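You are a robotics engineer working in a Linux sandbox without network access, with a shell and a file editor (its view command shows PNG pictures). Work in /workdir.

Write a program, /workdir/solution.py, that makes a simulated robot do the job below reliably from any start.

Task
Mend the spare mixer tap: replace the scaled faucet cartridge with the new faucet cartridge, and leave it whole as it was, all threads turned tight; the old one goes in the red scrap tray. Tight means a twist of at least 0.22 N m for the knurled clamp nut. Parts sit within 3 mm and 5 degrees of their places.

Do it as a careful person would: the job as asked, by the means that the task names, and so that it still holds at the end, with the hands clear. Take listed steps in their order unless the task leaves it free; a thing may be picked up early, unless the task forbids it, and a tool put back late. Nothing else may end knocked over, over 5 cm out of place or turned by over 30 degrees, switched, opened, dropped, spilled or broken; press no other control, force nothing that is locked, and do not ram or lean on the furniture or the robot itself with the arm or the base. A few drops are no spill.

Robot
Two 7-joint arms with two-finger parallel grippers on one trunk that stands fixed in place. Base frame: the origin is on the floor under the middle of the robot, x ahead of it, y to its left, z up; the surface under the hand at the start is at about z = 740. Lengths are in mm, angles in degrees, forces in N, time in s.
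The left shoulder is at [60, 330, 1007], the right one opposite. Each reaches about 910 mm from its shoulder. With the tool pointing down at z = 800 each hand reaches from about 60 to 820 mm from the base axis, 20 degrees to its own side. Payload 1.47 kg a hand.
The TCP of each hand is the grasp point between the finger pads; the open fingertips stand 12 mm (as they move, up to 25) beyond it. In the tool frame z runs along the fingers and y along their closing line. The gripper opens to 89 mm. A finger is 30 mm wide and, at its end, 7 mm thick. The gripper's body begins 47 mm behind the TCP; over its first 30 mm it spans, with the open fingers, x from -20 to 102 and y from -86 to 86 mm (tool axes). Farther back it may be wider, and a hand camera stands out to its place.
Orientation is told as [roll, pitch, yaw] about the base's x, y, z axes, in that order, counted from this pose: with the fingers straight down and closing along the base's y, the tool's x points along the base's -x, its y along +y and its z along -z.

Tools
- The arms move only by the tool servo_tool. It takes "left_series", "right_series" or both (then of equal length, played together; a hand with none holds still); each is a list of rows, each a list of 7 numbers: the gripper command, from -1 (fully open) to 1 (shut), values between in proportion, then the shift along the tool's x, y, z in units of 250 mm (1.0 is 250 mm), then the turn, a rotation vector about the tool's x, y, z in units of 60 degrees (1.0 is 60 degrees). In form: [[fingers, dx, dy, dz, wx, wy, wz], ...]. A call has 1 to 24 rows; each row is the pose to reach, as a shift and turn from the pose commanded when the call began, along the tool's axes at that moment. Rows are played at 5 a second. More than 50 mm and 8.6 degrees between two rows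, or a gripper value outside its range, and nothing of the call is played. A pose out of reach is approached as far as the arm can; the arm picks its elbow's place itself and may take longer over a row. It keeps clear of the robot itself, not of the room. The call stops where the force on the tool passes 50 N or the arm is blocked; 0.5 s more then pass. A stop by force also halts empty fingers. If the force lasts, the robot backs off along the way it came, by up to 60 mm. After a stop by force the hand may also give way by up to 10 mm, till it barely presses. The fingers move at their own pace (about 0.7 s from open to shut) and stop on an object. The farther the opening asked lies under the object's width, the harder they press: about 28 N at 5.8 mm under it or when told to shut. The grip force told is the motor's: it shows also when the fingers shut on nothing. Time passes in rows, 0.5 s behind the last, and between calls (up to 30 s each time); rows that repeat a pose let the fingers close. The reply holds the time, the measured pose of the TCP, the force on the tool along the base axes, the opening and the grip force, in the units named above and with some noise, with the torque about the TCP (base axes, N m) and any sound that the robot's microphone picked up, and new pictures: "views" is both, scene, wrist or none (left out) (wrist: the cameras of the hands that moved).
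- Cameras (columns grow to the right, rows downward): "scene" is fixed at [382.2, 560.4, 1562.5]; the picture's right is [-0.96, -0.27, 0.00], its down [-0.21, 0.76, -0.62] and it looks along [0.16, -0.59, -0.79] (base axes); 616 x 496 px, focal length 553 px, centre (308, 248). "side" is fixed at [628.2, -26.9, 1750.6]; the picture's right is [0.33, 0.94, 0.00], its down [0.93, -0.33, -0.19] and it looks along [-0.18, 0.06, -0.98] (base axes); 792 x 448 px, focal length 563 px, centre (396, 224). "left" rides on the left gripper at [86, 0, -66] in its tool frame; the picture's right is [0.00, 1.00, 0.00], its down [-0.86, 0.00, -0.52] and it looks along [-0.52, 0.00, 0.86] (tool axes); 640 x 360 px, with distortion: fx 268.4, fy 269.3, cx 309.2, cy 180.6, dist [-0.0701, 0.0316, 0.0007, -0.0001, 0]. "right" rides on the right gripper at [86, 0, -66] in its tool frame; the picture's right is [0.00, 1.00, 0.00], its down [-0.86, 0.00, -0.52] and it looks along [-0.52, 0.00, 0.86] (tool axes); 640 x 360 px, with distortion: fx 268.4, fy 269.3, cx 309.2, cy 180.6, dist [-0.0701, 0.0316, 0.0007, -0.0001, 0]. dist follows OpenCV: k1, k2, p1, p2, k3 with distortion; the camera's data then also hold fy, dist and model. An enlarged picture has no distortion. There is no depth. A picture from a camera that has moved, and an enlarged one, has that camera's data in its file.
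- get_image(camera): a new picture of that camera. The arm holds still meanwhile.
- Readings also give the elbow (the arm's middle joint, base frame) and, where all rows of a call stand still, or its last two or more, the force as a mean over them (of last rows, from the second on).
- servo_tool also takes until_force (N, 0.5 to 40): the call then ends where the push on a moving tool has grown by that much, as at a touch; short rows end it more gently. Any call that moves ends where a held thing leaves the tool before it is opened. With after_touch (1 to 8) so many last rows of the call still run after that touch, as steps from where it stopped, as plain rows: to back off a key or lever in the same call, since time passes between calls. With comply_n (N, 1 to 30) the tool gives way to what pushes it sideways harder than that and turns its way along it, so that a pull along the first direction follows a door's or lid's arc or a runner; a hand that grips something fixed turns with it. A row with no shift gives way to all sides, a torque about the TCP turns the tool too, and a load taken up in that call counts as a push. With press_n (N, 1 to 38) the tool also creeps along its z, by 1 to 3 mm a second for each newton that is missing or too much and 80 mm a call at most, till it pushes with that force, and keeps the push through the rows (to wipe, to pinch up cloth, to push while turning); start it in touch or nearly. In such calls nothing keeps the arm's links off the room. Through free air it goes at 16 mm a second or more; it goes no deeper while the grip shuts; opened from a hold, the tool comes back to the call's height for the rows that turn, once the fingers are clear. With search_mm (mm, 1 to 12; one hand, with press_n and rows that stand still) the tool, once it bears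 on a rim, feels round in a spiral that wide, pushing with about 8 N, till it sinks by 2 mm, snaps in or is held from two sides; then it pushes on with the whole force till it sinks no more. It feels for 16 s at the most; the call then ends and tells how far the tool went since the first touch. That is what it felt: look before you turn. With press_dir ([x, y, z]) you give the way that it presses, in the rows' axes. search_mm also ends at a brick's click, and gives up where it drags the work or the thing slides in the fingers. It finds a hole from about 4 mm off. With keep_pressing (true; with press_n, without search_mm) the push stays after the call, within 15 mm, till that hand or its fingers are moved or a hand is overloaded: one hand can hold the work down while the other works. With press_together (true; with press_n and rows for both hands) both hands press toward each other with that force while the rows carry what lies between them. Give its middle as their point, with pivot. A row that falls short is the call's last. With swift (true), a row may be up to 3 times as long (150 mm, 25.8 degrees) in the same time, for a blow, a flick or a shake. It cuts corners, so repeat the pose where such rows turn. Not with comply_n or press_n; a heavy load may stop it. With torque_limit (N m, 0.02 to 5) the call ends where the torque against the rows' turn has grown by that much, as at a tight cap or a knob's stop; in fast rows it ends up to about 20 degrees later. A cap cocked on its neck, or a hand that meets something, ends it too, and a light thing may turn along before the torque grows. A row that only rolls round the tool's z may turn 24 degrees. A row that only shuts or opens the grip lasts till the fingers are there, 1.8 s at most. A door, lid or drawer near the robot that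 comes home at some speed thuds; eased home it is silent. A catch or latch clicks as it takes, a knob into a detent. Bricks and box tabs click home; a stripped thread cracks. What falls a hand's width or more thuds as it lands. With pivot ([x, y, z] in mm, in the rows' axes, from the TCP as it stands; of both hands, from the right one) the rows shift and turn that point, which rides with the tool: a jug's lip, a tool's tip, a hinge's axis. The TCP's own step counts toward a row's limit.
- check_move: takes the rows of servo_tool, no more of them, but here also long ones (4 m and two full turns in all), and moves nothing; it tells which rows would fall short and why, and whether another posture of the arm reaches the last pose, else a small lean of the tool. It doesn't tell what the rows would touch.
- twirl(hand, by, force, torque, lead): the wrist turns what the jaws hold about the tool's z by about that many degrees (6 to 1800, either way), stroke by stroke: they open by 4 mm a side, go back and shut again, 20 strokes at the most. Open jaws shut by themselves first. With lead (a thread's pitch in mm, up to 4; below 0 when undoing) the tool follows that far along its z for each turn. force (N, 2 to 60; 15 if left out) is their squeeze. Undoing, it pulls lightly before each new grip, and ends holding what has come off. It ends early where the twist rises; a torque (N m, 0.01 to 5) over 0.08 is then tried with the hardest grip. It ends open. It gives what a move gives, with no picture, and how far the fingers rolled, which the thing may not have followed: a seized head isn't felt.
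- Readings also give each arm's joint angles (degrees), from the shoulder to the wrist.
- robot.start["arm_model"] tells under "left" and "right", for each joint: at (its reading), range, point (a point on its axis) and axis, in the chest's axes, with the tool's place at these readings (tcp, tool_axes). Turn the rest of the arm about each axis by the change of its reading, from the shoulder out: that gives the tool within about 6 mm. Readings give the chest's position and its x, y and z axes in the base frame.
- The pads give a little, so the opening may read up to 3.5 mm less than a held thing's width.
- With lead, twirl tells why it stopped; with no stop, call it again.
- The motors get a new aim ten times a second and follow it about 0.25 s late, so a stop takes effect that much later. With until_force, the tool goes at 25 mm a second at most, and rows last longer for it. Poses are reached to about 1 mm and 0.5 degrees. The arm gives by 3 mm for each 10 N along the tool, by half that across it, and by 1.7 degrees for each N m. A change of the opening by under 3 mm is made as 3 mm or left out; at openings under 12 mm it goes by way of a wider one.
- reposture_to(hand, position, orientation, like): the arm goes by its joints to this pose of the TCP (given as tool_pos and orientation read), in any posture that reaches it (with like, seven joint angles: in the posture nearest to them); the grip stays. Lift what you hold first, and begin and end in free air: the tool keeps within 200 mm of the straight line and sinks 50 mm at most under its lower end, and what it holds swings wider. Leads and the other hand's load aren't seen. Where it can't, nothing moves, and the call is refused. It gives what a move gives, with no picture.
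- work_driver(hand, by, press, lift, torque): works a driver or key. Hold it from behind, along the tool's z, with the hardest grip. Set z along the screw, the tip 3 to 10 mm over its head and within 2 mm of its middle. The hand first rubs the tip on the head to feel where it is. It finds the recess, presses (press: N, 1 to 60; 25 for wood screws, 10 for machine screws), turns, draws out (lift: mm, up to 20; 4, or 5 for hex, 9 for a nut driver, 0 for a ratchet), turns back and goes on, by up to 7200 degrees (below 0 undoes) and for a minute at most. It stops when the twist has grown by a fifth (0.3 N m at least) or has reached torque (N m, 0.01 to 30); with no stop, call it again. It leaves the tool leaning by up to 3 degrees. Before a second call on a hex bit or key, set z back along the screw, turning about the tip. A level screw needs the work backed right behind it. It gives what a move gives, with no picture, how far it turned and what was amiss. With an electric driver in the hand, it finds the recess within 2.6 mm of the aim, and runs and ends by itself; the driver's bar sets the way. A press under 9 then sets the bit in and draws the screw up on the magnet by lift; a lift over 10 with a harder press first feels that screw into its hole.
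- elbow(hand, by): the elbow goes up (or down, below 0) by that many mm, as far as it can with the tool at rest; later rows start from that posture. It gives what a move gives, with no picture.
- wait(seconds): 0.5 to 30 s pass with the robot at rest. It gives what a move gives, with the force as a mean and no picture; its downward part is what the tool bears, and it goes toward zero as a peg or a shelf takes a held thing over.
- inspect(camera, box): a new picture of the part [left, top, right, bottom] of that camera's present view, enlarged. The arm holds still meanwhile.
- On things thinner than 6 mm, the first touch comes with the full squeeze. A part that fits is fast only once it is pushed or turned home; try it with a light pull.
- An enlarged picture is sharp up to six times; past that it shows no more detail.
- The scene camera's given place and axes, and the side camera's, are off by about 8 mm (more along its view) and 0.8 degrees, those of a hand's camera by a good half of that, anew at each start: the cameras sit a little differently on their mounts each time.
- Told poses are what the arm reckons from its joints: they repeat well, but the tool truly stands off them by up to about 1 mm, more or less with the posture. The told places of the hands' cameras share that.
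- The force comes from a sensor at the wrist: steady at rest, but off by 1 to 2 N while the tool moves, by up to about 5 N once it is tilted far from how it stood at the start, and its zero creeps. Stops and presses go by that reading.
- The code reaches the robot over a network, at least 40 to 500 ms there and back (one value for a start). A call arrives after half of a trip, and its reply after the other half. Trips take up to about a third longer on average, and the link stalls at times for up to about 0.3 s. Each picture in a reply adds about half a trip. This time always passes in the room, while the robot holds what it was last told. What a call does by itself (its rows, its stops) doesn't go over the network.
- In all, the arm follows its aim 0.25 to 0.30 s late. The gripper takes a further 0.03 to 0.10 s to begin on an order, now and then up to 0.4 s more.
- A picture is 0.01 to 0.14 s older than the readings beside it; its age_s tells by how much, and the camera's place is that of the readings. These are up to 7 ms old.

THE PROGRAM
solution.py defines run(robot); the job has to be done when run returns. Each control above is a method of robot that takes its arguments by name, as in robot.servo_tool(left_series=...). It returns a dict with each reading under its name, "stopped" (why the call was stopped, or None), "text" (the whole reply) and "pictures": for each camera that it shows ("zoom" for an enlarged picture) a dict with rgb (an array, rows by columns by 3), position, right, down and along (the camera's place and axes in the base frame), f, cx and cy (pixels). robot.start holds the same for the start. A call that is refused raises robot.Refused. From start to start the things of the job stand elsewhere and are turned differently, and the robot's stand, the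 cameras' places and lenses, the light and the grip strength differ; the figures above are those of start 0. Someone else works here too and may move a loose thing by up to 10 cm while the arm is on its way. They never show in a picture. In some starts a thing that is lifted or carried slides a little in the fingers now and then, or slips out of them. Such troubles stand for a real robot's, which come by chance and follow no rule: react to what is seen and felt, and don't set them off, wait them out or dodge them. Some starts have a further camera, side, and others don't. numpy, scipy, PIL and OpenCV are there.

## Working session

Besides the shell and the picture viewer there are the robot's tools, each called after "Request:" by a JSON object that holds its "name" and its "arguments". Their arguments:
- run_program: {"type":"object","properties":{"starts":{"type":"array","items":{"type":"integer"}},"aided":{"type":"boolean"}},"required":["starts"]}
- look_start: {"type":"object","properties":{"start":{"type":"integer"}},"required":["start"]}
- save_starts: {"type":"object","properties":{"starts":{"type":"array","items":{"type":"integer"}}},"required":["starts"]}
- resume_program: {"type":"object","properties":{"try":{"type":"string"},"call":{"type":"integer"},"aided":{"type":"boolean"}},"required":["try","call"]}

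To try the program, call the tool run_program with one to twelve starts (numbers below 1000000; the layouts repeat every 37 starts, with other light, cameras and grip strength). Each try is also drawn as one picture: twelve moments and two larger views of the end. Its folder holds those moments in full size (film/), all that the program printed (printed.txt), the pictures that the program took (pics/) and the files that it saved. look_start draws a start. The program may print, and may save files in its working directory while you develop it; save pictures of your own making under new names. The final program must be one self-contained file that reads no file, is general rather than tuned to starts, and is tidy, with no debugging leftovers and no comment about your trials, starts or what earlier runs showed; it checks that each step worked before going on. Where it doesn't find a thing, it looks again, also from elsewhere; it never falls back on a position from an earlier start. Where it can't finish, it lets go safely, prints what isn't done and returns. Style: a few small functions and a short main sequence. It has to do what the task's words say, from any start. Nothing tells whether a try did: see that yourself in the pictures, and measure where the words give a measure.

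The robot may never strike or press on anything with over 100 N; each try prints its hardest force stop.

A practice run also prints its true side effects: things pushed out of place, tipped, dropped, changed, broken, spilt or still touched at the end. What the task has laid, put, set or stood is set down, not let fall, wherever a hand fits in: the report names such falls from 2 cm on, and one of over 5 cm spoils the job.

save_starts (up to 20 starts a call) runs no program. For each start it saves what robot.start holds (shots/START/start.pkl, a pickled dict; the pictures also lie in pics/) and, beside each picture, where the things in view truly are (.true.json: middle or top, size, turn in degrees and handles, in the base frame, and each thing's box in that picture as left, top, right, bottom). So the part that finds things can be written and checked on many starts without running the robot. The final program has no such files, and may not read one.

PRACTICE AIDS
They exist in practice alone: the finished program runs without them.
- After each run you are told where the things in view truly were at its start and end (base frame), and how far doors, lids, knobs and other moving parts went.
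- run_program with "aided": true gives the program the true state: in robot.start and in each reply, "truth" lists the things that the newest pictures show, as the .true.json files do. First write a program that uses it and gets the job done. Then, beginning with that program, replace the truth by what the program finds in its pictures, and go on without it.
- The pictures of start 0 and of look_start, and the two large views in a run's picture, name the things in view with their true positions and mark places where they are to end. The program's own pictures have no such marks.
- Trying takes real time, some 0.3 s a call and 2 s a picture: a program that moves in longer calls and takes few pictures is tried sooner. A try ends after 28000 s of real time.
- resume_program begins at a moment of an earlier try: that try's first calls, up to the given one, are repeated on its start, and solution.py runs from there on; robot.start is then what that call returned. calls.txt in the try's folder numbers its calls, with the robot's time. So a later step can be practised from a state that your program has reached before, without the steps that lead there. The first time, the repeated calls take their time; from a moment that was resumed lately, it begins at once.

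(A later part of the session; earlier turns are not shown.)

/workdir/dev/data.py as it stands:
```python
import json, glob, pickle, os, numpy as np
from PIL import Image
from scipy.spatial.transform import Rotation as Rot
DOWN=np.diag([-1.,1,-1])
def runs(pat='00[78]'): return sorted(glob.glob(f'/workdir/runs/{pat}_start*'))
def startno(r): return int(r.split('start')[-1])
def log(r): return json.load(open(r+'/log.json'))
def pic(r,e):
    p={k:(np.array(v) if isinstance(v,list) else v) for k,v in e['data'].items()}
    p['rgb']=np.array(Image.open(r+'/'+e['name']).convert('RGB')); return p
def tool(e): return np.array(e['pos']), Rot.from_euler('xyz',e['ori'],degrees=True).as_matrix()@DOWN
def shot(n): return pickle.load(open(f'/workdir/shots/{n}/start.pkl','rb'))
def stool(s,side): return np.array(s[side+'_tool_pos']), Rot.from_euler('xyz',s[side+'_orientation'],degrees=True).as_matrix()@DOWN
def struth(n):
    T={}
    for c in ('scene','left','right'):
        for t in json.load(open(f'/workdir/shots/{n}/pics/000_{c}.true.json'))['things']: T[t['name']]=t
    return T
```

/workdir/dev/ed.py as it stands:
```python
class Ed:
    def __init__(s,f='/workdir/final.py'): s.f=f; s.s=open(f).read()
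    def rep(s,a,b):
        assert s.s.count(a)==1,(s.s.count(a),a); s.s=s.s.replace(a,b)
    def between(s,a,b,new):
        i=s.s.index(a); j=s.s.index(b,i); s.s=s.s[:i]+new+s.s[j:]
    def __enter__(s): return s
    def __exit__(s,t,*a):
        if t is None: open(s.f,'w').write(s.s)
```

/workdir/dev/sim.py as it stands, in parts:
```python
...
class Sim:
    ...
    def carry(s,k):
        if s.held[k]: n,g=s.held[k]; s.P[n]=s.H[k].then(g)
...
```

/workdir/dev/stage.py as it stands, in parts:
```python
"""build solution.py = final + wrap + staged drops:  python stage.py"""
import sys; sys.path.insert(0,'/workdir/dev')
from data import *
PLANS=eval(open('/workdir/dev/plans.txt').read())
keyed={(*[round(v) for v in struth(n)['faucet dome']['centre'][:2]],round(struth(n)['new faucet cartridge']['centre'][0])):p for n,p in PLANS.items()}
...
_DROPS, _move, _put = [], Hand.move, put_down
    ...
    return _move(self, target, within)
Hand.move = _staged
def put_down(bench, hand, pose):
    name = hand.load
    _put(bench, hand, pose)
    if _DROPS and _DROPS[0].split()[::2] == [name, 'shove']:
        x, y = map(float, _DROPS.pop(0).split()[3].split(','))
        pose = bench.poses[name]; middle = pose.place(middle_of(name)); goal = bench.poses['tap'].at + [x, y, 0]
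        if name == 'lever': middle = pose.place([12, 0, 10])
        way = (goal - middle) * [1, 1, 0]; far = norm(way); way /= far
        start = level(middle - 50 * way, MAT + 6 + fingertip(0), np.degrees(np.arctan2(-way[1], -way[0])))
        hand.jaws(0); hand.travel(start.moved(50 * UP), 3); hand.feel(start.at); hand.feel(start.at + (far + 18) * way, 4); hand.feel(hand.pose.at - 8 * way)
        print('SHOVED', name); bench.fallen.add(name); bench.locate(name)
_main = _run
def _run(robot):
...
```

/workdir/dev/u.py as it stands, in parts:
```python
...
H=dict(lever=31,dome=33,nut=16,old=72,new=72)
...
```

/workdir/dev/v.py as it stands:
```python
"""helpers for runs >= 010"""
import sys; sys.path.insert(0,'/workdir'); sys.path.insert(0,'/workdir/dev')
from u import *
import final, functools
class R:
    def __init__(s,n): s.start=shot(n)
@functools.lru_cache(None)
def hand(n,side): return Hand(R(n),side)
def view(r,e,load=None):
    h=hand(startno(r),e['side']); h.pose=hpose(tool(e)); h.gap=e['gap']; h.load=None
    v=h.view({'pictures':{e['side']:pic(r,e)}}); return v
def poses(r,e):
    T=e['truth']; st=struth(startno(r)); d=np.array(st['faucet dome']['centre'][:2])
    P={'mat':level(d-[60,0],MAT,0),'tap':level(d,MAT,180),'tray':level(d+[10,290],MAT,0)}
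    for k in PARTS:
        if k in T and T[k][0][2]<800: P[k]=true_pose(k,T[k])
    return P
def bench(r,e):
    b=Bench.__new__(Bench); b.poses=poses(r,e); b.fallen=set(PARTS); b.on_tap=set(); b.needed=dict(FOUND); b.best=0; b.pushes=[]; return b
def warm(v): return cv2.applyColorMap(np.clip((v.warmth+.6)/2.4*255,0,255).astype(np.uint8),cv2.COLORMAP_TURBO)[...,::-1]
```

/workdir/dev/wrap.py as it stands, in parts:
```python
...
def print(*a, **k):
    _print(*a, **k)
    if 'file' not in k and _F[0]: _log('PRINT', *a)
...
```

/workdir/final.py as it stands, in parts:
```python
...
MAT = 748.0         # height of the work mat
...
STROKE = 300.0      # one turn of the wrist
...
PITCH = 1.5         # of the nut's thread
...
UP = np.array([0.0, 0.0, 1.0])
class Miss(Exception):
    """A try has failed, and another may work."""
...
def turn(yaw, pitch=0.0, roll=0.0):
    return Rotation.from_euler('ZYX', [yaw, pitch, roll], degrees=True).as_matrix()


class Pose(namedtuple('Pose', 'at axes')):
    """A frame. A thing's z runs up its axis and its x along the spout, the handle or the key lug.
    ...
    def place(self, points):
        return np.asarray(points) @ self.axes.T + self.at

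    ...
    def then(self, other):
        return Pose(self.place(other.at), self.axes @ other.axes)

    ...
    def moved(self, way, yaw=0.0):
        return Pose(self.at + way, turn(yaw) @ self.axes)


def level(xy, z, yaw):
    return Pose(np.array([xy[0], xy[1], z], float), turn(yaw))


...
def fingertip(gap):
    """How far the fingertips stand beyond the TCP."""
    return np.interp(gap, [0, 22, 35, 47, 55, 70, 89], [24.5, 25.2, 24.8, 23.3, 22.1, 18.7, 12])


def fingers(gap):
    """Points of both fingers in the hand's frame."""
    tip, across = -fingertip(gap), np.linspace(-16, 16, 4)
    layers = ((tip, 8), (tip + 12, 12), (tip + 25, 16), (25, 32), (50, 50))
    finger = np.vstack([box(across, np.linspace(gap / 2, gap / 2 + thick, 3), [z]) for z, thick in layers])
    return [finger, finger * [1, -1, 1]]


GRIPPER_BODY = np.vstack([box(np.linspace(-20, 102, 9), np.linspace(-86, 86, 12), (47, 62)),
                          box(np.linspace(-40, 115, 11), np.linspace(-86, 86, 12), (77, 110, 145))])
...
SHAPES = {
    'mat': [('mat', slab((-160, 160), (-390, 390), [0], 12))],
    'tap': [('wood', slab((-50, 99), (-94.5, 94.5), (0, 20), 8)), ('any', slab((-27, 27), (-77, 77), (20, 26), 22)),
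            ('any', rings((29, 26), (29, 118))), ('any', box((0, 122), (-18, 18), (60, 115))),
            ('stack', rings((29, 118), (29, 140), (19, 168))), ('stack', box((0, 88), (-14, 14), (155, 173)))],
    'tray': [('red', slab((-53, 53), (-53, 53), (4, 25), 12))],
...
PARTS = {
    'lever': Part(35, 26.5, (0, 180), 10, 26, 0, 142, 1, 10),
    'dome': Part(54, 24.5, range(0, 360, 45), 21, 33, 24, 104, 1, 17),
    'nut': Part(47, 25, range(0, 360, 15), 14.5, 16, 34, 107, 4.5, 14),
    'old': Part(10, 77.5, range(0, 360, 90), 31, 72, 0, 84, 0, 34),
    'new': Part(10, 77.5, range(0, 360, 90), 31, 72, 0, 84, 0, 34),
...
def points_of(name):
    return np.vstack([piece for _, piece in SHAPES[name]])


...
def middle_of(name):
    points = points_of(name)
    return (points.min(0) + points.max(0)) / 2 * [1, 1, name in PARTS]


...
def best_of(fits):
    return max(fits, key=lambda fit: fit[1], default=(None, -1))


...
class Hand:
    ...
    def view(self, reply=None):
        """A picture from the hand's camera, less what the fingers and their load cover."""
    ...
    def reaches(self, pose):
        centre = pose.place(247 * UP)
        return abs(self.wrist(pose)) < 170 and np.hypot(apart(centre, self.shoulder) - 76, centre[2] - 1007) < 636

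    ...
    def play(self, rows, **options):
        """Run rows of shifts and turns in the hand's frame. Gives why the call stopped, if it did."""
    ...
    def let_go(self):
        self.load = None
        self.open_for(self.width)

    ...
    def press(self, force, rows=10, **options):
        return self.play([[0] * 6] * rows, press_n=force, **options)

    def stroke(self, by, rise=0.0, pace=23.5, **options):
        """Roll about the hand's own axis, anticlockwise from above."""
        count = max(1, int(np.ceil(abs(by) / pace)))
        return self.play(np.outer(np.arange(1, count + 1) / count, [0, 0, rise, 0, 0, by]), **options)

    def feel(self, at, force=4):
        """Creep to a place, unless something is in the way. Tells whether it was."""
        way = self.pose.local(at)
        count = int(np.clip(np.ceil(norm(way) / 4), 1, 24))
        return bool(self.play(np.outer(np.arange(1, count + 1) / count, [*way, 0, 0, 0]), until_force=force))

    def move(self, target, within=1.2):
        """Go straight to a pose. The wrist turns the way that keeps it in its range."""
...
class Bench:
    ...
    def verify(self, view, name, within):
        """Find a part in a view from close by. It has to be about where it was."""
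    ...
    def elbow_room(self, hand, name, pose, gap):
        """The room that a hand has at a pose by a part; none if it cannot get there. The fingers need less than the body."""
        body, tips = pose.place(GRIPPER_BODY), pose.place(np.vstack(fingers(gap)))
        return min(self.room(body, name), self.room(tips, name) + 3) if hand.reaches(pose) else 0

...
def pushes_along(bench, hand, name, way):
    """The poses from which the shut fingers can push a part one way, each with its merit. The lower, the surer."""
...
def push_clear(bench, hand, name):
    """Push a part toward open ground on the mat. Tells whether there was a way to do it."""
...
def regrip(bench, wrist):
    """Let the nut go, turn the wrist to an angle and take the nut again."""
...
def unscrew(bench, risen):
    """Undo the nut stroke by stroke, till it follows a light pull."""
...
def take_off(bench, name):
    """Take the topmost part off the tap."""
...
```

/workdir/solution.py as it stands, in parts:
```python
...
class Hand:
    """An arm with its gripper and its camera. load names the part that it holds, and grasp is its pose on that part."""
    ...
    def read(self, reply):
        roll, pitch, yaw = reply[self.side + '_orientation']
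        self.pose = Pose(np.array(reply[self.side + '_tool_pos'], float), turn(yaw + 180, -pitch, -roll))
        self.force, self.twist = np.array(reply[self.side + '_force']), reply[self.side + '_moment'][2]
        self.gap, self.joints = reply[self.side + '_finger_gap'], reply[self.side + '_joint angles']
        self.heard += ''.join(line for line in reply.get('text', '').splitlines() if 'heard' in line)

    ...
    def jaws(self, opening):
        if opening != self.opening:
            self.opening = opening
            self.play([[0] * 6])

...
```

```bash
cd /workdir/dev && python - <<'E'
from ed import Ed
with Ed() as e:
    e.between('def unscrew(bench, risen):','def take_off(bench, name):','''def unscrew(bench, risen):
    """Undo the nut stroke by stroke, till it follows a light pull. At the thread's end it may catch and turn the tap."""
    hand, lead = bench.worker, PITCH * STROKE / 360
    for _ in range(9):
        near_end, start = risen > PARTS['nut'].proud - 1.2, hand.pose.at
        if near_end:
            if not hand.feel(start + 10 * UP, 8):
                return
            hand.feel(start, 8)
        regrip(bench, -STROKE / 2)
        hand.stroke(STROKE, lead, torque_limit=0.5 if near_end else 2)
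        risen += lead
    hand.let_go()
    raise Miss('it does not come undone')


''')
    e.rep("stopped = hand.stroke(-by, press_n=4)","stopped = hand.stroke(-by, press_n=4, torque_limit=0.5)")
    e.between('def pushes_along(bench, hand, name, way):','def push_clear(bench, hand, name):','''def pushes_along(bench, hand, name, way):
    """The poses from which the shut fingers can move a part one way, each with its merit.
    They push it from behind, the lower the surer; or, failing that, they drag it by its top."""
    pose = bench.poses[name]
    points, core = pose.place(points_of(name)), pose.place(SHAPES[name][0][1]).mean(0)
    in_lane = points[abs(np.cross(points - core, way)[:, 2]) < 25]
    behind, bottom, top = core + way * (min((in_lane - core) @ way) - 22), points[:, 2].min(), points[:, 2].max()
    places = [(behind, MAT + height, False) for height in (6, 26, 32)] + [(core, max(top, MAT + 26), True)]
    for (at, height, drags), yaw, lean in itertools.product(places, range(0, 360, 30), (0, 20)):
        tips = np.array([at[0], at[1], height + lean / 4])
        if drags or bottom < tips[2] < top - 5:
            start = Pose(tips, turn(yaw, lean)).then(level((0, 0), fingertip(0), 0))
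            room = min(bench.elbow_room(hand, name, start.moved(by * way), 0) for by in (0, 35, 70))
            tried = sum(norm(start.at - earlier) < 18 for earlier in bench.pushes)
            if room > 4:
                yield (start, way, drags), min(room, 15) - 0.1 * lean - (40 if drags else 0.7 * (tips[2] - bottom)) - 25 * tried


''')
    e.rep("pushes += [((start, way), gain + merit) for start, merit in pushes_along(bench, hand, name, way)]","pushes += [(push, gain + merit) for push, merit in pushes_along(bench, hand, name, way)]")
    e.rep("    start, way = best_of(pushes)[0]\n","    start, way, drags = best_of(pushes)[0]\n")
    e.rep('''    hand.feel(start.at, 5)
    hand.feel(hand.pose.at + 70 * way, 8)
    hand.feel(hand.pose.at - 8 * way, 8)
    return True
''','''    hand.feel(start.at - 15 * drags * UP, 5)
    if drags:
        hand.press(4, 3)
        hand.play(np.outer(np.arange(1, 15) * 5, [*way @ hand.pose.axes, 0, 0, 0]), press_n=4)
    else:
        hand.feel(hand.pose.at + 70 * way, 8)
        hand.feel(hand.pose.at - 8 * way, 8)
    return True
''')
    e.rep('''    may_lean = name in bench.fallen and bench.room(pose.place(points_of(name)), name) < 3 and len(bench.pushes) < 3
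    if (room(grasp) < 4 or may_lean) and push_clear(bench, hand, name):
''','''    cramped = room(grasp) < 4 or (name in bench.fallen and bench.room(pose.place(points_of(name)), name) < 3)
    if (room(grasp) < 1 or (cramped and len(bench.pushes) < 3)) and push_clear(bench, hand, name):
''')
    e.rep('''    hand.move(bench.verify(hand.view(), name, 6).then(grasp))
''','''    if bench.failures % 3 < 2:      # now and then the look from above has to do, as a shiny part may mirror other colours
        hand.move(bench.verify(hand.view(), name, 6).then(grasp))
''')
E
sed -n '/^def unscrew/,/^def take_off/p' ../final.py; cat > v15.py <<'E'
from v import *
import final,time
cases=[(3,'dome',Pose(np.array([716.7,-76.9,775]),turn(-17,90))),(7,'lever',Pose(np.array([683.3,-172,774.7]),turn(160,183))),(2,'nut',Pose(np.array([504.1,-171.1,764]),turn(0,180)))]
for n,name,pose in cases:
    r=f'/workdir/runs/015_start{n}'; L=log(r); e=L[-1]; b=bench(r,e); b.poses[name]=pose
    b.on_tap={k for k in PARTS if k not in b.poses and e['truth'][k][0][2]>800}
    h=hand(n,e['side'])
    for f in ('jaws','travel','feel','press','play'): setattr(h,f,(lambda f:lambda *a,**k:print('   ',f,np.round(a[0].at) if f=='travel' else np.round(a[0][-1]) if f=='play' else np.round(a[0]),(round(a[0].yaw),np.round(a[0].lean)) if f=='travel' else ''))(f))
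    for _ in range(2):
        t=time.time(); print(n,name,push_clear(b,h,name),round(time.time()-t,1))
E
python v15.py
```

```text
def unscrew(bench, risen):
    """Undo the nut stroke by stroke, till it follows a light pull. At the thread's end it may catch and turn the tap."""
    hand, lead = bench.worker, PITCH * STROKE / 360
    for _ in range(9):
        near_end, start = risen > PARTS['nut'].proud - 1.2, hand.pose.at
        if near_end:
            if not hand.feel(start + 10 * UP, 8):
                return
            hand.feel(start, 8)
        regrip(bench, -STROKE / 2)
        hand.stroke(STROKE, lead, torque_limit=0.5 if near_end else 2)
        risen += lead
    hand.let_go()
    raise Miss('it does not come undone')


def take_off(bench, name):
    jaws 0 
    travel [720. -72. 875.] (120, array([-17., -10.,   0.]))
    feel [720. -72. 815.] 
    press 4 
    play [ 35. -61.   0.   0.   0.   0.] 
3 dome True 2.7
    jaws 0 
    travel [720. -72. 875.] (120, array([-17., -10.,   0.]))
    feel [720. -72. 815.] 
    press 4 
    play [ 35. -61.   0.   0.   0.   0.] 
3 dome True 2.7
7 lever False 2.6
7 lever False 2.6
    jaws 0 
    travel [ 500. -178.  847.] (-120, array([ 17., -10.,  -0.]))
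    feel [ 500. -178.  787.] 
    press 4 
    play [68. 18.  0.  0.  0.  0.] 
2 nut True 4.8
    jaws 0 
    travel [ 500. -178.  847.] (-120, array([ 17., -10.,  -0.]))
    feel [ 500. -178.  787.] 
    press 4 
    play [68. 18.  0.  0.  0.  0.] 
2 nut True 4.8
```

```bash
cd /workdir/dev && cat > v16.py <<'E'
from v import *
n,name,pose=7,'lever',Pose(np.array([683.3,-172,774.7]),turn(160,183))
r=f'/workdir/runs/015_start{n}'; L=log(r); e=L[-1]; b=bench(r,e); b.poses[name]=pose
b.on_tap={'nut','new','dome'}; h=hand(n,e['side'])
points, core = pose.place(points_of(name)), pose.place(SHAPES[name][0][1]).mean(0); top=points[:,2].max(); print(core,top,pose.place(middle_of(name)))
for lean in (0,20,35):
  out=[]
  for yaw in range(0,360,30):
    start = Pose(np.array([*core[:2],top+lean/4]), turn(yaw, lean)).then(level((0, 0), fingertip(0), 0))
    out.append((yaw,h.reaches(start),round(b.room(start.place(GRIPPER_BODY),name)),round(b.room(start.place(np.vstack(fingers(0))),name)+3)))
  print(lean,[(a,int(b_),c,d) for a,b_,c,d in out])
E
python v16.py
```

```text
[ 683.76720726 -172.17004954  765.21301942] 775.6158792342516 [ 714.79504289 -183.46325814  760.93524478]
0 [(0, 1, -9, 34), (30, 1, -38, 11), (60, 1, -32, 6), (90, 1, 0, 10), (120, 1, 0, 31), (150, 1, 0, 39), (180, 1, 0, 34), (210, 1, 0, 11), (240, 1, 0, 6), (270, 1, 0, 10), (300, 1, -32, 31), (330, 1, -38, 39)]
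20 [(0, 0, -55, 38), (30, 0, -79, 34), (60, 1, -60, 12), (90, 1, -12, 3), (120, 1, 0, 8), (150, 1, 0, 15), (180, 1, 0, 9), (210, 1, 0, 3), (240, 1, 0, 10), (270, 1, -12, 32), (300, 1, -60, 32), (330, 0, -79, 35)]
35 [(0, 0, -93, 34), (30, 0, -110, 17), (60, 0, -83, 19), (90, 1, -27, 3), (120, 1, 0, 3), (150, 1, 0, 3), (180, 1, 0, 3), (210, 1, 0, 3), (240, 1, 1, 26), (270, 1, -27, 40), (300, 1, -83, 19), (330, 0, -110, 17)]
```

```bash
cd /workdir/dev && cat all.py && time python all.py 2>&1 | tail -24 | cut -c1-200
```

```text
import sim; sim.VERBOSE=False
for n in range(20): sim.main(n)
fit nut: the tap is not there
fit nut: the tap is not there
fit nut: the tap is not there
fit nut: the tap is not there
fit nut: the tap is not there
Stopped: 15 tries have failed. Not done: fit nut, fit dome, fit lever
18 t 976 cpu 22 calls 399 pics 90 turned 200 [('new', [0.7, -0.0, 0.0], 1), ('lever', [-40.4, -220.9, -136.0], -34)] old [0. 0. 4.]
fit nut: the tap is not there
fit nut: the tap is not there
fit nut: the tap is not there
fit nut: the tap is not there
fit nut: the tap is not there
fit nut: the tap is not there
fit nut: the tap is not there
fit nut: the tap is not there
fit nut: the tap is not there
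fit nut: the tap is not there
fit nut: the tap is not there
fit nut: the tap is not there
fit nut: the tap is not there
fit nut: the tap is not there
fit nut: the tap is not there
Stopped: 15 tries have failed. Not done: fit nut, fit dome, fit lever
19 t 852 cpu 19 calls 349 pics 94 turned 200 [('new', [0.0, 0.0, 0.0], -2), ('lever', [-115.0, 189.3, -136.0], 15)] old [0. 0. 4.]
real	7m3.788s
user	7m5.595s
sys	0m3.098s
```

```bash
cd /workdir/dev && cat sim.py
```

```text
"""Crude kinematic world with drawn pictures, to catch logic errors before a slow run."""
import sys, time; sys.path.insert(0,'/workdir'); sys.path.insert(0,'/workdir/dev')
from u import *
import final
COL=dict(mat=(110,130,150),wood=(190,135,105),any=(140,135,128),red=(190,40,40),wall=(120,118,112),metal=(160,155,148),hole=(100,118,138),brass=(200,150,40),khaki=(150,130,95),blue=(50,80,160),white=(190,190,195),stack=(140,135,128),dark=(20,20,20))
class Sim:
    show=False
    class Refused(Exception): pass
    def __init__(s,n,troubles=()):
        st=shot(n); T=struth(n); d=np.array(T['faucet dome']['centre'][:2]); c=T['new faucet cartridge']
        s.P={'mat':level(d-[60,0],MAT,0),'tap':level(d,MAT,180),'tray':level(d+[10,290],MAT,0),'new':level(c['centre'],MAT,c['yaw']+90)}
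        for k in('old','nut','dome','lever'): s.P[k]=s.seat(k)
        s.H={k:hpose(stool(st,k)) for k in('left','right')}; s.gap={'left':89,'right':89}; s.held={'left':None,'right':None}
        s.pic=st['pictures']; s.t=0; s.turned=1100; s.j2={'left':-20,'right':-20}; s.text=''; s.calls=0; s.pics=0; s.troubles=list(troubles); s.fz=0; s.mz=0
        s.start=s.reply(); s.start['pictures']={k:s.render(k) for k in s.H}
    def seat(s,k): return s.P['tap'].then(level((0,0),PARTS[k].seat,180*(k in('old','new'))))
    def reply(s,stopped=None):
        r=dict(time=s.t,stopped=stopped,text=s.text); s.text=''
        for k,h in s.H.items():
            y,p,ro=Rotation.from_matrix(h.axes).as_euler('ZYX',degrees=True)
            r.update({k+'_tool_pos':list(h.at.round(1)),k+'_orientation':[-ro,-p,wrap(y-180)],k+'_force':[0,0,s.fz],k+'_moment':[0,0,s.mz],k+'_finger_gap':s.gap[k],k+'_gripper_force':0,k+'_joint angles':[0,s.j2[k],0,0,0,0,0]})
        return r
    def render(s,k):
        p=dict(s.pic[k]); h=s.H[k]; A=h.axes@FL
        p.update(position=h.place([86,0,66]),right=A@[0,1,0],down=A@[-.857,0,-.515],along=A@[-.515,0,.857],dist=[0]*5,rgb=np.full((360,640,3),(200,190,180),np.uint8))
        v=View(p); im=p['rgb']; things=[]
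        for n,q in s.P.items():
            pcs=pieces_of(n,q)
            if n=='tap': pcs=pcs[:4]
            if n=='new':
                pcs=pcs+[('white',q.place(LUG))] if q.axes[:,0]@(v.origin-q.at)>20 else pcs
            if n=='lever' and q.upright>.8: pcs=pcs+[('red',q.place(rings((1.5,26))))]
            things.append((-1e4 if n=='mat' else -5e3 if n in('tray','tap') else q.at[2],pcs))
        g=s.gap[k]/2; tip=-fingertip(s.gap[k])
        things.append((1e4,[('dark',h.place(np.vstack([box((-15,15),(a*g,a*(g+7)),(tip,tip+14)),box((-15,15),(a*g,a*(g+20)),[25])]))) for a in(1,-1)]))
        for _,pcs in sorted(things,key=lambda t:t[0]):
            for c,q in pcs:
                if c=='mat':
                    for x in range(-160,160,40):
                        for y in range(-390,390,60):
                            w=s.P['mat'].place(box((x,x+40),(y,y+60),[0]))
                            if ((w-v.origin)@p['along']).min()>10: im[v.mask(w)]=COL[c]
                elif ((q-v.origin)@p['along']).min()>10: im[v.mask(q)]=COL[c]
        return p
    def get_image(s,camera):
        s.t+=.7; s.pics+=1; return dict(text='taken',stopped=None,pictures={camera:s.render(camera)})
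    def reposture_to(s,hand,position,orientation,like=None):
        s.H[hand]=Pose(np.array(position),turn(orientation[2]+180,-orientation[1],-orientation[0])); s.j2[hand]=20; s.t+=3; s.show and print('  swing',hand,np.round(position),np.round(orientation),__import__('ik').ik(hand,s.H[hand],np.array(like),(.03,)*7)[:2]); s.carry(hand); return s.reply()
    def carry(s,k):
        if s.held[k]: n,g=s.held[k]; s.P[n]=s.H[k].then(g)
    def ontap(s,n): return apart(s.P[n].at,s.P['tap'].at)<8 and s.P[n].at[2]<990
    def depth(s,k):
        h=s.H[k]
        if s.held[k]:
            n=s.held[k][0]; p=s.P[n]
            if s.ontap(n):
                z=s.seat(n).at[2]+((1100-s.turned)/240 if n=='nut' else 0)
                if n in('new','lever') and abs(wrap(p.yaw-s.seat(n).yaw))>6: z+=14
                return z-p.at[2]
            return MAT+4*(apart(p.at,s.P['tray'].at)<50)-p.place(points_of(n))[:,2].min()
        tops=[s.P[n].at[2]+PARTS[n].height for n in PARTS if s.ontap(n) and apart(h.at,s.P[n].at)<10 and (s.gap[k]<PARTS[n].width-3)]
        tops+=[s.P[n].at[2]+PARTS[n].height for n in('nut','dome') if s.gap[k]<5 and s.P[n].upright>.8 and apart(h.at,s.P[n].at)<10]
        return max(tops+[MAT])-(h.at[2]-fingertip(s.gap[k]))
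    def servo_tool(s,left_series=None,right_series=None,**kw):
        s.calls+=1; stopped=None; s.fz=0
        for k,rows in(('left',left_series),('right',right_series)):
            if rows is None: continue
            assert 1<=len(rows)<=24,len(rows); json.dumps([rows,kw])
            a=np.array([[0]*7]+rows); d=np.diff(a,axis=0); assert np.abs(a[:,0]).max()<=1
            assert np.linalg.norm(d[:,1:4],axis=1).max()*250<=50,d
            assert np.linalg.norm(d[:,4:],axis=1).max()*60<=(24 if np.abs(d[:,4:6]).max()==0 else 8.6),np.linalg.norm(d[:,4:],axis=1)*60
            want=(1-rows[-1][0])*44.5; h0=s.H[k]
            if s.held[k] and want>5: s.held[k]=None
            if not s.held[k]:
                old=s.gap[k]; s.gap[k]=want
                def W(n):
                    g=h0.seen_from(s.P[n])
                    if g.upright>.8: return PARTS[n].width if norm(g.at-PARTS[n].grip*UP)<9 else -1
                    G,w=grasps(n,s.P[n])
                    if s.P[n].upright<.8 and min(norm(q.at-g.at) for q in G)<7: return w
                    return -1
                near=[n for n in PARTS if old>W(n)>want]
                if near:
                    n=near[0]; g=s.P[n].seen_from(h0); s.gap[k]=W(n)
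                    if s.ontap(n): h0=s.H[k]=h0.moved(h0.axes[:,1]*g.at[1])
                    s.held[k]=n,g._replace(at=g.at*[1,s.P[n].upright<.8 or h0.upright<.8,1]); s.carry(k)
            done=0
            for row in rows:
                s.t+=.2; prev=s.H[k]; row=np.array(row)
                s.H[k]=h0.then(Pose(row[1:4]*[250,-250,-250],Rotation.from_rotvec(row[4:]*[60,-60,-60],degrees=True).as_matrix())); s.carry(k)
                sh=np.array([60,330*(1 if k=='left' else -1)]); w=s.H[k].place(247*UP)
                if np.hypot(apart(w,sh)-76,w[2]-1007)>650: print('OUT OF REACH',k,s.H[k].at)
                if s.H[k].upright>.5 and abs(wrap(s.H[k].yaw-np.degrees(np.arctan2(*(s.H[k].at[:2]-sh)[::-1]))))>173: print('WRIST',k,s.H[k].at,s.H[k].yaw)
                if s.held[k] and s.held[k][0]=='nut' and s.ontap('nut') and s.P['nut'].at[2]<862:
                    s.turned=max(0,s.turned-wrap(s.H[k].yaw-prev.yaw)); s.mz=max(0,s.turned-1080)*.03
                    if s.turned>0:
                        dz=s.seat('nut').at[2]+(1100-s.turned)/240-s.P['nut'].at[2]; s.fz=dz*3; s.H[k]=s.H[k].moved(dz*UP); s.carry(k)
                    if s.mz>kw.get('torque_limit',9): stopped='torque grew'; break
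                if not s.held[k] and s.gap[k]<1 and apart(s.H[k].at,prev.at)>1 and abs(s.H[k].at[2]-prev.at[2])<.5:
                    tip=s.H[k].place(-24.5*UP); d=s.H[k].at-prev.at
                    for n in PARTS:
                        q=s.P[n].place(points_of(n))
                        if q[:,2].max()>tip[2] and tip[2]<800 and cv2.pointPolygonTest(cv2.convexHull(q[:,:2].astype(np.float32)),tuple(tip[:2]),True)>-9: s.P[n]=s.P[n].moved(d)
                dp=s.depth(k)
                if dp>0:
                    s.H[k]=s.H[k].moved(dp*UP); s.carry(k)
                    if 'until_force' in kw and s.H[k].at[2]<h0.at[2]: stopped='force changed'; break
                    if dp>2: print('HIT',k,s.H[k].at,dp)
                for tr in s.troubles:
                    if tr[0]=='slip' and s.held[k] and s.held[k][0]==tr[1] and s.t>tr[2] and s.H[k].at[2]>860 and apart(s.H[k].at,s.P['tap'].at)>175:
                        s.P[tr[1]]=resting(tr[1],s.H[k].at[:2]+[10,25],MAT,turn(tr[4] if len(tr)>4 else 140,*RESTS[tr[1]][tr[3]])); s.held[k]=None; s.gap[k]=0; s.troubles.remove(tr); stopped='the held thing left the tool'; print('SLIP',tr)
                    elif tr[0]=='move' and s.t>tr[2] and apart(s.H[k].at,s.P[tr[1]].at)<20 and s.H[k].at[2]<tr[3] and not s.held[k]:
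                        s.P[tr[1]]=s.P[tr[1]].moved(np.array(tr[4],float)); s.troubles.remove(tr); print('MOVE',tr)
                if stopped: break
            if 'search_mm' in kw: stopped='held from two sides'
            if kw.get('press_n',0)>20: s.text='heard: snap'
            s.t+=.8
        return s.reply(stopped)
def main(n,troubles=()):
    r=Sim(n,troubles); t=time.time(); P=final.persist
    def persist(bench,step,name):
        P(bench,step,name)
        if VERBOSE: print(f'{r.t:.0f}s cpu {time.time()-t:.0f}',step.__name__,name,(r.P[name].at-r.P['tap'].at).round(0),bench.eye.side)
    final.persist=persist; final.run(r); final.persist=P
    print(n,'t',round(r.t),'cpu',round(time.time()-t),'calls',r.calls,'pics',r.pics,'turned',round(r.turned),[(k,(r.P[k].at-r.seat(k).at).round(1).tolist(),round(wrap(r.P[k].yaw-r.seat(k).yaw))) for k in('new','lever')],'old',(r.P['old'].at-r.P['tray'].at).round())
VERBOSE=True
if __name__=='__main__':
    Sim.show=len(sys.argv)>3; main(int(sys.argv[1]),eval(sys.argv[2]) if len(sys.argv)>2 else ())
```

```bash
cd /workdir/dev && python - <<'E'
s=open('sim.py').read()
s=s.replace("""s.fz=dz*3; s.H[k]=s.H[k].moved(dz*UP); s.carry(k)
""","""s.fz=dz*3; s.H[k]=s.H[k].moved(dz*UP); s.carry(k)
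                        if 'until_force' in kw and dz<-2: stopped='force changed'; break
""")
s=s.replace("s.P['nut'].at[2]<862:","prev.at[2]-25<861:")
open('sim.py','w').write(s)
s=open('stage.py').read()
s=s.replace("""Hand.move = _staged
""","""Hand.move = _staged
_feel = Hand.feel
def _lifted(self, at, force=4):
    for drop in _DROPS[:1]:
        name, phase, kind, share = drop.split()
        if self.load == name and kind == 'lift' and force == 25 and at[2] > self.pose.at[2] + 20:
            _DROPS.pop(0)
            _feel(self, self.pose.at + float(share) * (at - self.pose.at), force); self.load = None
            self.jaws(self.width + 12); self.let_go(); print('DROPPED', drop)
            raise Miss('staged')
    return _feel(self, at, force)
Hand.feel = _lifted
""")
open('stage.py','w').write(s)
open('plans.txt','w').write('''{0:['nut off lift .5','lever on across .8'],
 1:['nut off lift .3','nut off lift .9','dome on across .85'],
 2:['lever off rise .5','nut on across .8'],
 3:['dome off across .15','lever on across .75'],
 4:['nut off lift 1','nut on across 1'],
 5:['old off across .2','new on across .9'],
 6:['lever off across .45','nut off across .5'],
 7:['lever off across .3','nut off lift .6'],
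 9:['dome off across .2','nut off lift .15'],
 13:['old off across .25','dome on across .7'],
 15:['nut off across .2','lever on across .85'],
 17:['nut off lift .7','old off lift .5','dome on across .9']}
''')
E
(python sim.py 3 | tail -3; python sim.py 6 "[('slip','lever',20,2)]" | tail -3) 2>&1 | cut -c1-200; python stage.py; python -m py_compile ../solution.py
```

```text
465s cpu 8 fit lever [  0.   0. 142.] right
The tap is mended.
3 t 470 cpu 8 calls 221 pics 34 turned 1095 [('new', [-0.0, -0.0, 0.0], 0), ('lever', [0.1, 0.0, 0.0], 0)] old [0. 0. 4.]
578s cpu 20 fit lever [ -0.  -0. 142.] left
The tap is mended.
6 t 583 cpu 20 calls 257 pics 44 turned 1095 [('new', [-0.0, 0.0, 0.0], -2), ('lever', [-0.0, -0.0, 0.0], 0)] old [-0. -0.  4.]
```

Request:
{"name": "run_program", "arguments": {"starts": [0,1,2,3,4,5,6,7,9,13,15,17], "aided": true}}

```text
start 0: the program ran to its end; ended at 666 s after 381 calls; force stops 0; side effects: none; picture: runs/016_start0/film.png
truly, at the start (base frame, mm): new faucet cartridge middle [450.0, -236.0, 784.0], turned 171.0 degrees; faucet dome middle [558.0, -20.0, 869.0], turned -90.0 degrees; spare faucet lever middle [524.0, -20.0, 906.0], turned -90.0 degrees; scrap top [568.0, 270.0, 752.0], turned -90.0 degrees; spare mixer tap middle [523.0, -20.0, 807.0], turned -90.0 degrees; faucet board middle [498.0, -20.0, 744.0], turned -90.0 degrees
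truly, at the end (base frame, mm): new faucet cartridge middle [559.0, -21.0, 868.0], turned -90.0 degrees; faucet dome middle [558.0, -21.0, 869.0], turned -89.0 degrees; spare faucet lever middle [659.0, -8.0, 759.0], turned 63.0 degrees; scaled faucet cartridge middle [569.0, 269.0, 788.0], turned -67.0 degrees; scrap top [568.0, 270.0, 752.0], turned -90.0 degrees; red scrap tray middle [568.0, 270.0, 760.0], turned -90.0 degrees
PLAN ['nut off lift .5', 'lever on across .8']
DROPPED nut off lift .5
remove nut: staged
DROPPED lever on across .8
fit lever: staged
fit lever: cannot see the lever
fit lever: it is not on the tap
fit lever: there is no room to take it
fit lever: there is no room to take it
fit lever: there is no room to take it
fit lever: there is no room to take it
fit lever: there is no room to take it
fit lever: there is no room to take it
fit lever: there is no room to take it
fit lever: there is no room to take it
fit lever: there is no room to take it
fit lever: there is no room to take it
fit lever: there is no room to take it
fit lever: there is no room to take it
Stopped: 15 tries have failed. Not done: fit lever
time 666.1

start 1: the program ran to its end; ended at 595 s after 346 calls; force stops 0; side effects: none; picture: runs/016_start1/film.png
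truly, at the start (base frame, mm): new faucet cartridge middle [576.0, -382.0, 784.0], turned 80.0 degrees; faucet dome middle [558.0, -170.0, 869.0], turned -90.0 degrees; spare faucet lever middle [524.0, -170.0, 906.0], turned -90.0 degrees; scrap top [568.0, 120.0, 752.0], turned -90.0 degrees; spare mixer tap middle [523.0, -170.0, 807.0], turned -90.0 degrees; faucet board middle [498.0, -170.0, 744.0], turned -90.0 degrees; red scrap tray middle [568.0, 120.0, 760.0], turned -90.0 degrees
truly, at the end (base frame, mm): new faucet cartridge middle [560.0, -169.0, 868.0], turned -86.0 degrees; faucet dome middle [559.0, -169.0, 869.0], turned -87.0 degrees; spare faucet lever middle [525.0, -170.0, 906.0], turned -88.0 degrees; scaled faucet cartridge middle [571.0, 121.0, 788.0], turned 11.0 degrees; scrap top [568.0, 120.0, 752.0], turned -90.0 degrees; faucet board middle [498.0, -170.0, 744.0], turned -90.0 degrees; spare mixer tap middle [524.0, -170.0, 807.0], turned -89.0 degrees
PLAN ['nut off lift .3', 'nut off lift .9', 'dome on across .85']
DROPPED nut off lift .3
remove nut: staged
DROPPED nut off lift .9
remove nut: staged
fit new: the fingers are empty
The tap is mended.
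time 594.8

start 2: the simulator could not run this start; take another

start 3: the program ran to its end; ended at 943 s after 468 calls; force stops 0; side effects: none; picture: runs/016_start3/film.png
truly, at the start (base frame, mm): new faucet cartridge middle [541.0, -392.0, 784.0], turned 2.0 degrees; faucet dome middle [658.0, -170.0, 869.0], turned -90.0 degrees; spare faucet lever middle [624.0, -170.0, 906.0], turned -90.0 degrees; scrap top [668.0, 120.0, 752.0], turned -90.0 degrees
truly, at the end (base frame, mm): new faucet cartridge middle [660.0, -170.0, 868.0], turned -89.0 degrees; faucet dome middle [658.0, -170.0, 869.0], turned -93.0 degrees; spare faucet lever middle [624.0, -171.0, 906.0], turned -89.0 degrees; scaled faucet cartridge middle [671.0, 118.0, 788.0], turned -130.0 degrees; scrap top [668.0, 120.0, 752.0], turned -90.0 degrees
PLAN ['dome off across .15', 'lever on across .75']
remove lever: the fingers are empty
remove dome: the fingers are empty
DROPPED dome off across .15
remove dome: staged
fit nut: it is not where it was
DROPPED lever on across .75
fit lever: staged
fit lever: it had to be pushed clear
fit lever: it had to be pushed clear
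The tap is mended.
time 943.2

start 4: the program ran to its end; ended at 636 s after 373 calls; force stops 0; side effects: none; picture: runs/016_start4/film.png
truly, at the start (base frame, mm): new faucet cartridge middle [576.0, -243.0, 784.0], turned 130.0 degrees; faucet dome middle [658.0, -70.0, 869.0], turned -90.0 degrees; spare faucet lever middle [624.0, -70.0, 906.0], turned -90.0 degrees; scrap top [668.0, 220.0, 752.0], turned -90.0 degrees; spare mixer tap middle [623.0, -70.0, 807.0], turned -90.0 degrees; faucet board middle [598.0, -70.0, 744.0], turned -90.0 degrees
truly, at the end (base frame, mm): new faucet cartridge middle [661.0, -70.0, 868.0], turned -90.0 degrees; faucet dome middle [659.0, -69.0, 869.0], turned -89.0 degrees; spare faucet lever middle [625.0, -70.0, 906.0], turned -90.0 degrees; scaled faucet cartridge middle [669.0, 221.0, 788.0], turned -70.0 degrees; scrap top [668.0, 220.0, 752.0], turned -90.0 degrees
PLAN ['nut off lift 1', 'nut on across 1']
DROPPED nut off lift 1
remove nut: staged
DROPPED nut on across 1
fit nut: staged
fit nut: cannot see the nut
The tap is mended.
time 635.6

start 5: the program ran to its end; ended at 552 s after 331 calls; force stops 0; side effects: fr old was dropped, not set down; picture: runs/016_start5/film.png
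truly, at the start (base frame, mm): new faucet cartridge middle [622.0, -323.0, 784.0], turned 134.0 degrees; faucet dome middle [608.0, -120.0, 869.0], turned -90.0 degrees; spare faucet lever middle [574.0, -120.0, 906.0], turned -90.0 degrees; scrap top [618.0, 170.0, 752.0], turned -90.0 degrees
truly, at the end (base frame, mm): new faucet cartridge middle [622.0, -323.0, 784.0], turned 134.0 degrees; knurled clamp nut middle [440.0, 14.0, 773.0], turned 77.0 degrees; faucet dome middle [481.0, -302.0, 764.0], turned -27.0 degrees; spare faucet lever middle [539.0, -420.0, 757.0], turned -131.0 degrees; scaled faucet cartridge middle [583.0, -71.0, 817.0], turned -4.0 degrees; scrap top [618.0, 170.0, 752.0], turned -90.0 degrees
PLAN ['old off across .2', 'new on across .9']
remove nut: the fingers are empty
DROPPED old off across .2
scrap old: staged
scrap old: cannot see the old
scrap old: it is not on the tap
scrap old: cannot see the old
scrap old: it is not on the tap
scrap old: cannot see the old
scrap old: it is not on the tap
scrap old: cannot see the old
scrap old: it is not on the tap
scrap old: cannot see the old
scrap old: it is not on the tap
scrap old: cannot see the old
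scrap old: it is not on the tap
scrap old: cannot see the old
scrap old: it is not on the tap
Stopped: 15 tries have failed. Not done: scrap old, fit new, fit nut, fit dome, fit lever
time 552.3

start 6: the program ran to its end; ended at 754 s after 332 calls; force stops 0; side effects: none; picture: runs/016_start6/film.png
truly, at the start (base frame, mm): new faucet cartridge middle [714.0, -163.0, 784.0], turned 117.0 degrees; faucet dome middle [658.0, 30.0, 869.0], turned -90.0 degrees; spare faucet lever middle [624.0, 30.0, 906.0], turned -90.0 degrees; scrap top [668.0, 320.0, 752.0], turned -90.0 degrees; spare mixer tap middle [623.0, 30.0, 807.0], turned -90.0 degrees; faucet board middle [598.0, 30.0, 744.0], turned -90.0 degrees; red scrap tray middle [668.0, 320.0, 760.0], turned -90.0 degrees
truly, at the end (base frame, mm): new faucet cartridge middle [659.0, 30.0, 868.0], turned -91.0 degrees; faucet dome middle [658.0, 30.0, 869.0], turned -91.0 degrees; spare faucet lever middle [624.0, 30.0, 906.0], turned -91.0 degrees; scaled faucet cartridge middle [667.0, 320.0, 788.0], turned -151.0 degrees; scrap top [668.0, 320.0, 752.0], turned -90.0 degrees
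PLAN ['lever off across .45', 'nut off across .5']
DROPPED lever off across .45
remove lever: staged
DROPPED nut off across .5
remove nut: staged
The tap is mended.
time 753.9

start 7: the program ran to its end; ended at 557 s after 316 calls; force stops 0; side effects: none; picture: runs/016_start7/film.png
truly, at the start (base frame, mm): new faucet cartridge middle [497.0, -329.0, 784.0], turned -36.0 degrees; faucet dome middle [608.0, -120.0, 869.0], turned -90.0 degrees; spare faucet lever middle [574.0, -120.0, 906.0], turned -90.0 degrees; scrap top [618.0, 170.0, 752.0], turned -90.0 degrees; spare mixer tap middle [573.0, -120.0, 807.0], turned -90.0 degrees; faucet board middle [548.0, -120.0, 744.0], turned -90.0 degrees
truly, at the end (base frame, mm): new faucet cartridge middle [610.0, -120.0, 868.0], turned -90.0 degrees; faucet dome middle [608.0, -120.0, 869.0], turned -89.0 degrees; spare faucet lever middle [574.0, -120.0, 906.0], turned -90.0 degrees; scaled faucet cartridge middle [618.0, 169.0, 788.0], turned -76.0 degrees; scrap top [618.0, 170.0, 752.0], turned -90.0 degrees
PLAN ['lever off across .3', 'nut off lift .6']
DROPPED lever off across .3
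remove lever: staged
DROPPED nut off lift .6
remove nut: staged
fit nut: it is not where it was
The tap is mended.
time 556.6

start 9: the program ran to its end; ended at 733 s after 376 calls; force stops 0; side effects: none; picture: runs/016_start9/film.png
truly, at the start (base frame, mm): new faucet cartridge middle [581.0, -323.0, 784.0], turned 101.0 degrees; faucet dome middle [608.0, -170.0, 869.0], turned -90.0 degrees; spare faucet lever middle [574.0, -170.0, 906.0], turned -90.0 degrees; scrap top [618.0, 120.0, 752.0], turned -90.0 degrees; spare mixer tap middle [573.0, -170.0, 807.0], turned -90.0 degrees; faucet board middle [548.0, -170.0, 744.0], turned -90.0 degrees
truly, at the end (base frame, mm): new faucet cartridge middle [610.0, -170.0, 868.0], turned -90.0 degrees; knurled clamp nut middle [609.0, -170.0, 863.0], turned 25.0 degrees; faucet dome middle [609.0, -170.0, 869.0], turned -6.0 degrees; spare faucet lever middle [575.0, -169.0, 906.0], turned -90.0 degrees; scaled faucet cartridge middle [622.0, 120.0, 788.0], turned -80.0 degrees; scrap top [618.0, 120.0, 752.0], turned -90.0 degrees; faucet board middle [548.0, -170.0, 744.0], turned -90.0 degrees
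PLAN ['dome off across .2', 'nut off lift .15']
DROPPED dome off across .2
remove dome: staged
DROPPED nut off lift .15
remove nut: staged
fit dome: it had to be pushed clear
fit dome: it is not where it was
The tap is mended.
time 733.3

start 13: the program ran to its end; ended at 865 s after 448 calls; force stops 0; side effects: none; picture: runs/016_start13/film.png
truly, at the start (base frame, mm): new faucet cartridge middle [710.0, -271.0, 784.0], turned -151.0 degrees; faucet dome middle [708.0, -120.0, 869.0], turned -90.0 degrees; spare faucet lever middle [674.0, -120.0, 906.0], turned -90.0 degrees; scrap top [718.0, 170.0, 752.0], turned -90.0 degrees
truly, at the end (base frame, mm): new faucet cartridge middle [709.0, -119.0, 868.0], turned -90.0 degrees; knurled clamp nut middle [708.0, -120.0, 863.0], turned 117.0 degrees; faucet dome middle [708.0, -120.0, 869.0], turned -90.0 degrees; spare faucet lever middle [674.0, -120.0, 906.0], turned -90.0 degrees; scaled faucet cartridge middle [717.0, 168.0, 768.0], turned -73.0 degrees; scrap top [718.0, 170.0, 752.0], turned -90.0 degrees
PLAN ['old off across .25', 'dome on across .7']
DROPPED old off across .25
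scrap old: staged
scrap old: cannot see the old
scrap old: it is not on the tap
scrap old: it had to be pushed clear
scrap old: it had to be pushed clear
scrap old: it had to be pushed clear
scrap old: it had to be pushed clear
fit nut: it is not where it was
DROPPED dome on across .7
fit dome: staged
The tap is mended.
time 865.1

start 15: the program ran to its end; ended at 843 s after 439 calls; force stops 0; side effects: none; picture: runs/016_start15/film.png
truly, at the start (base frame, mm): new faucet cartridge middle [460.0, -327.0, 784.0], turned 3.0 degrees; faucet dome middle [558.0, -70.0, 869.0], turned -90.0 degrees; spare faucet lever middle [524.0, -70.0, 906.0], turned -90.0 degrees; scrap top [568.0, 220.0, 752.0], turned -90.0 degrees; spare mixer tap middle [523.0, -70.0, 807.0], turned -90.0 degrees; faucet board middle [498.0, -70.0, 744.0], turned -90.0 degrees; red scrap tray middle [568.0, 220.0, 760.0], turned -90.0 degrees
truly, at the end (base frame, mm): new faucet cartridge middle [561.0, -69.0, 868.0], turned -89.0 degrees; knurled clamp nut middle [559.0, -70.0, 863.0], turned -53.0 degrees; faucet dome middle [559.0, -70.0, 869.0], turned -172.0 degrees; spare faucet lever middle [525.0, -72.0, 906.0], turned -86.0 degrees; scaled faucet cartridge middle [570.0, 220.0, 788.0], turned -72.0 degrees; scrap top [568.0, 220.0, 752.0], turned -90.0 degrees; red scrap tray middle [568.0, 220.0, 760.0], turned -90.0 degrees
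PLAN ['nut off across .2', 'lever on across .85']
remove dome: the fingers are empty
DROPPED nut off across .2
remove nut: staged
fit lever: it is not where it was
fit lever: it is not where it was
DROPPED lever on across .85
fit lever: staged
fit lever: it had to be pushed clear
The tap is mended.
time 842.5

start 17: the program ran to its end; ended at 729 s after 363 calls; force stops 0; side effects: none; picture: runs/016_start17/film.png
truly, at the start (base frame, mm): new faucet cartridge middle [668.0, -120.0, 784.0], turned 22.0 degrees; faucet dome middle [608.0, 30.0, 869.0], turned -90.0 degrees; spare faucet lever middle [574.0, 30.0, 906.0], turned -90.0 degrees; scrap top [618.0, 320.0, 752.0], turned -90.0 degrees
truly, at the end (base frame, mm): new faucet cartridge middle [610.0, 31.0, 868.0], turned -90.0 degrees; faucet dome middle [608.0, 31.0, 869.0], turned -90.0 degrees; spare faucet lever middle [574.0, 31.0, 906.0], turned -90.0 degrees; scaled faucet cartridge middle [617.0, 322.0, 788.0], turned -61.0 degrees; scrap top [618.0, 320.0, 752.0], turned -90.0 degrees; red scrap tray middle [618.0, 320.0, 760.0], turned -90.0 degrees
PLAN ['nut off lift .7', 'old off lift .5', 'dome on across .9']
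DROPPED nut off lift .7
remove nut: staged
DROPPED old off lift .5
scrap old: staged
DROPPED dome on across .9
fit dome: staged
fit dome: cannot see the dome
fit dome: the grip is not right
The tap is mended.
time 728.6
```

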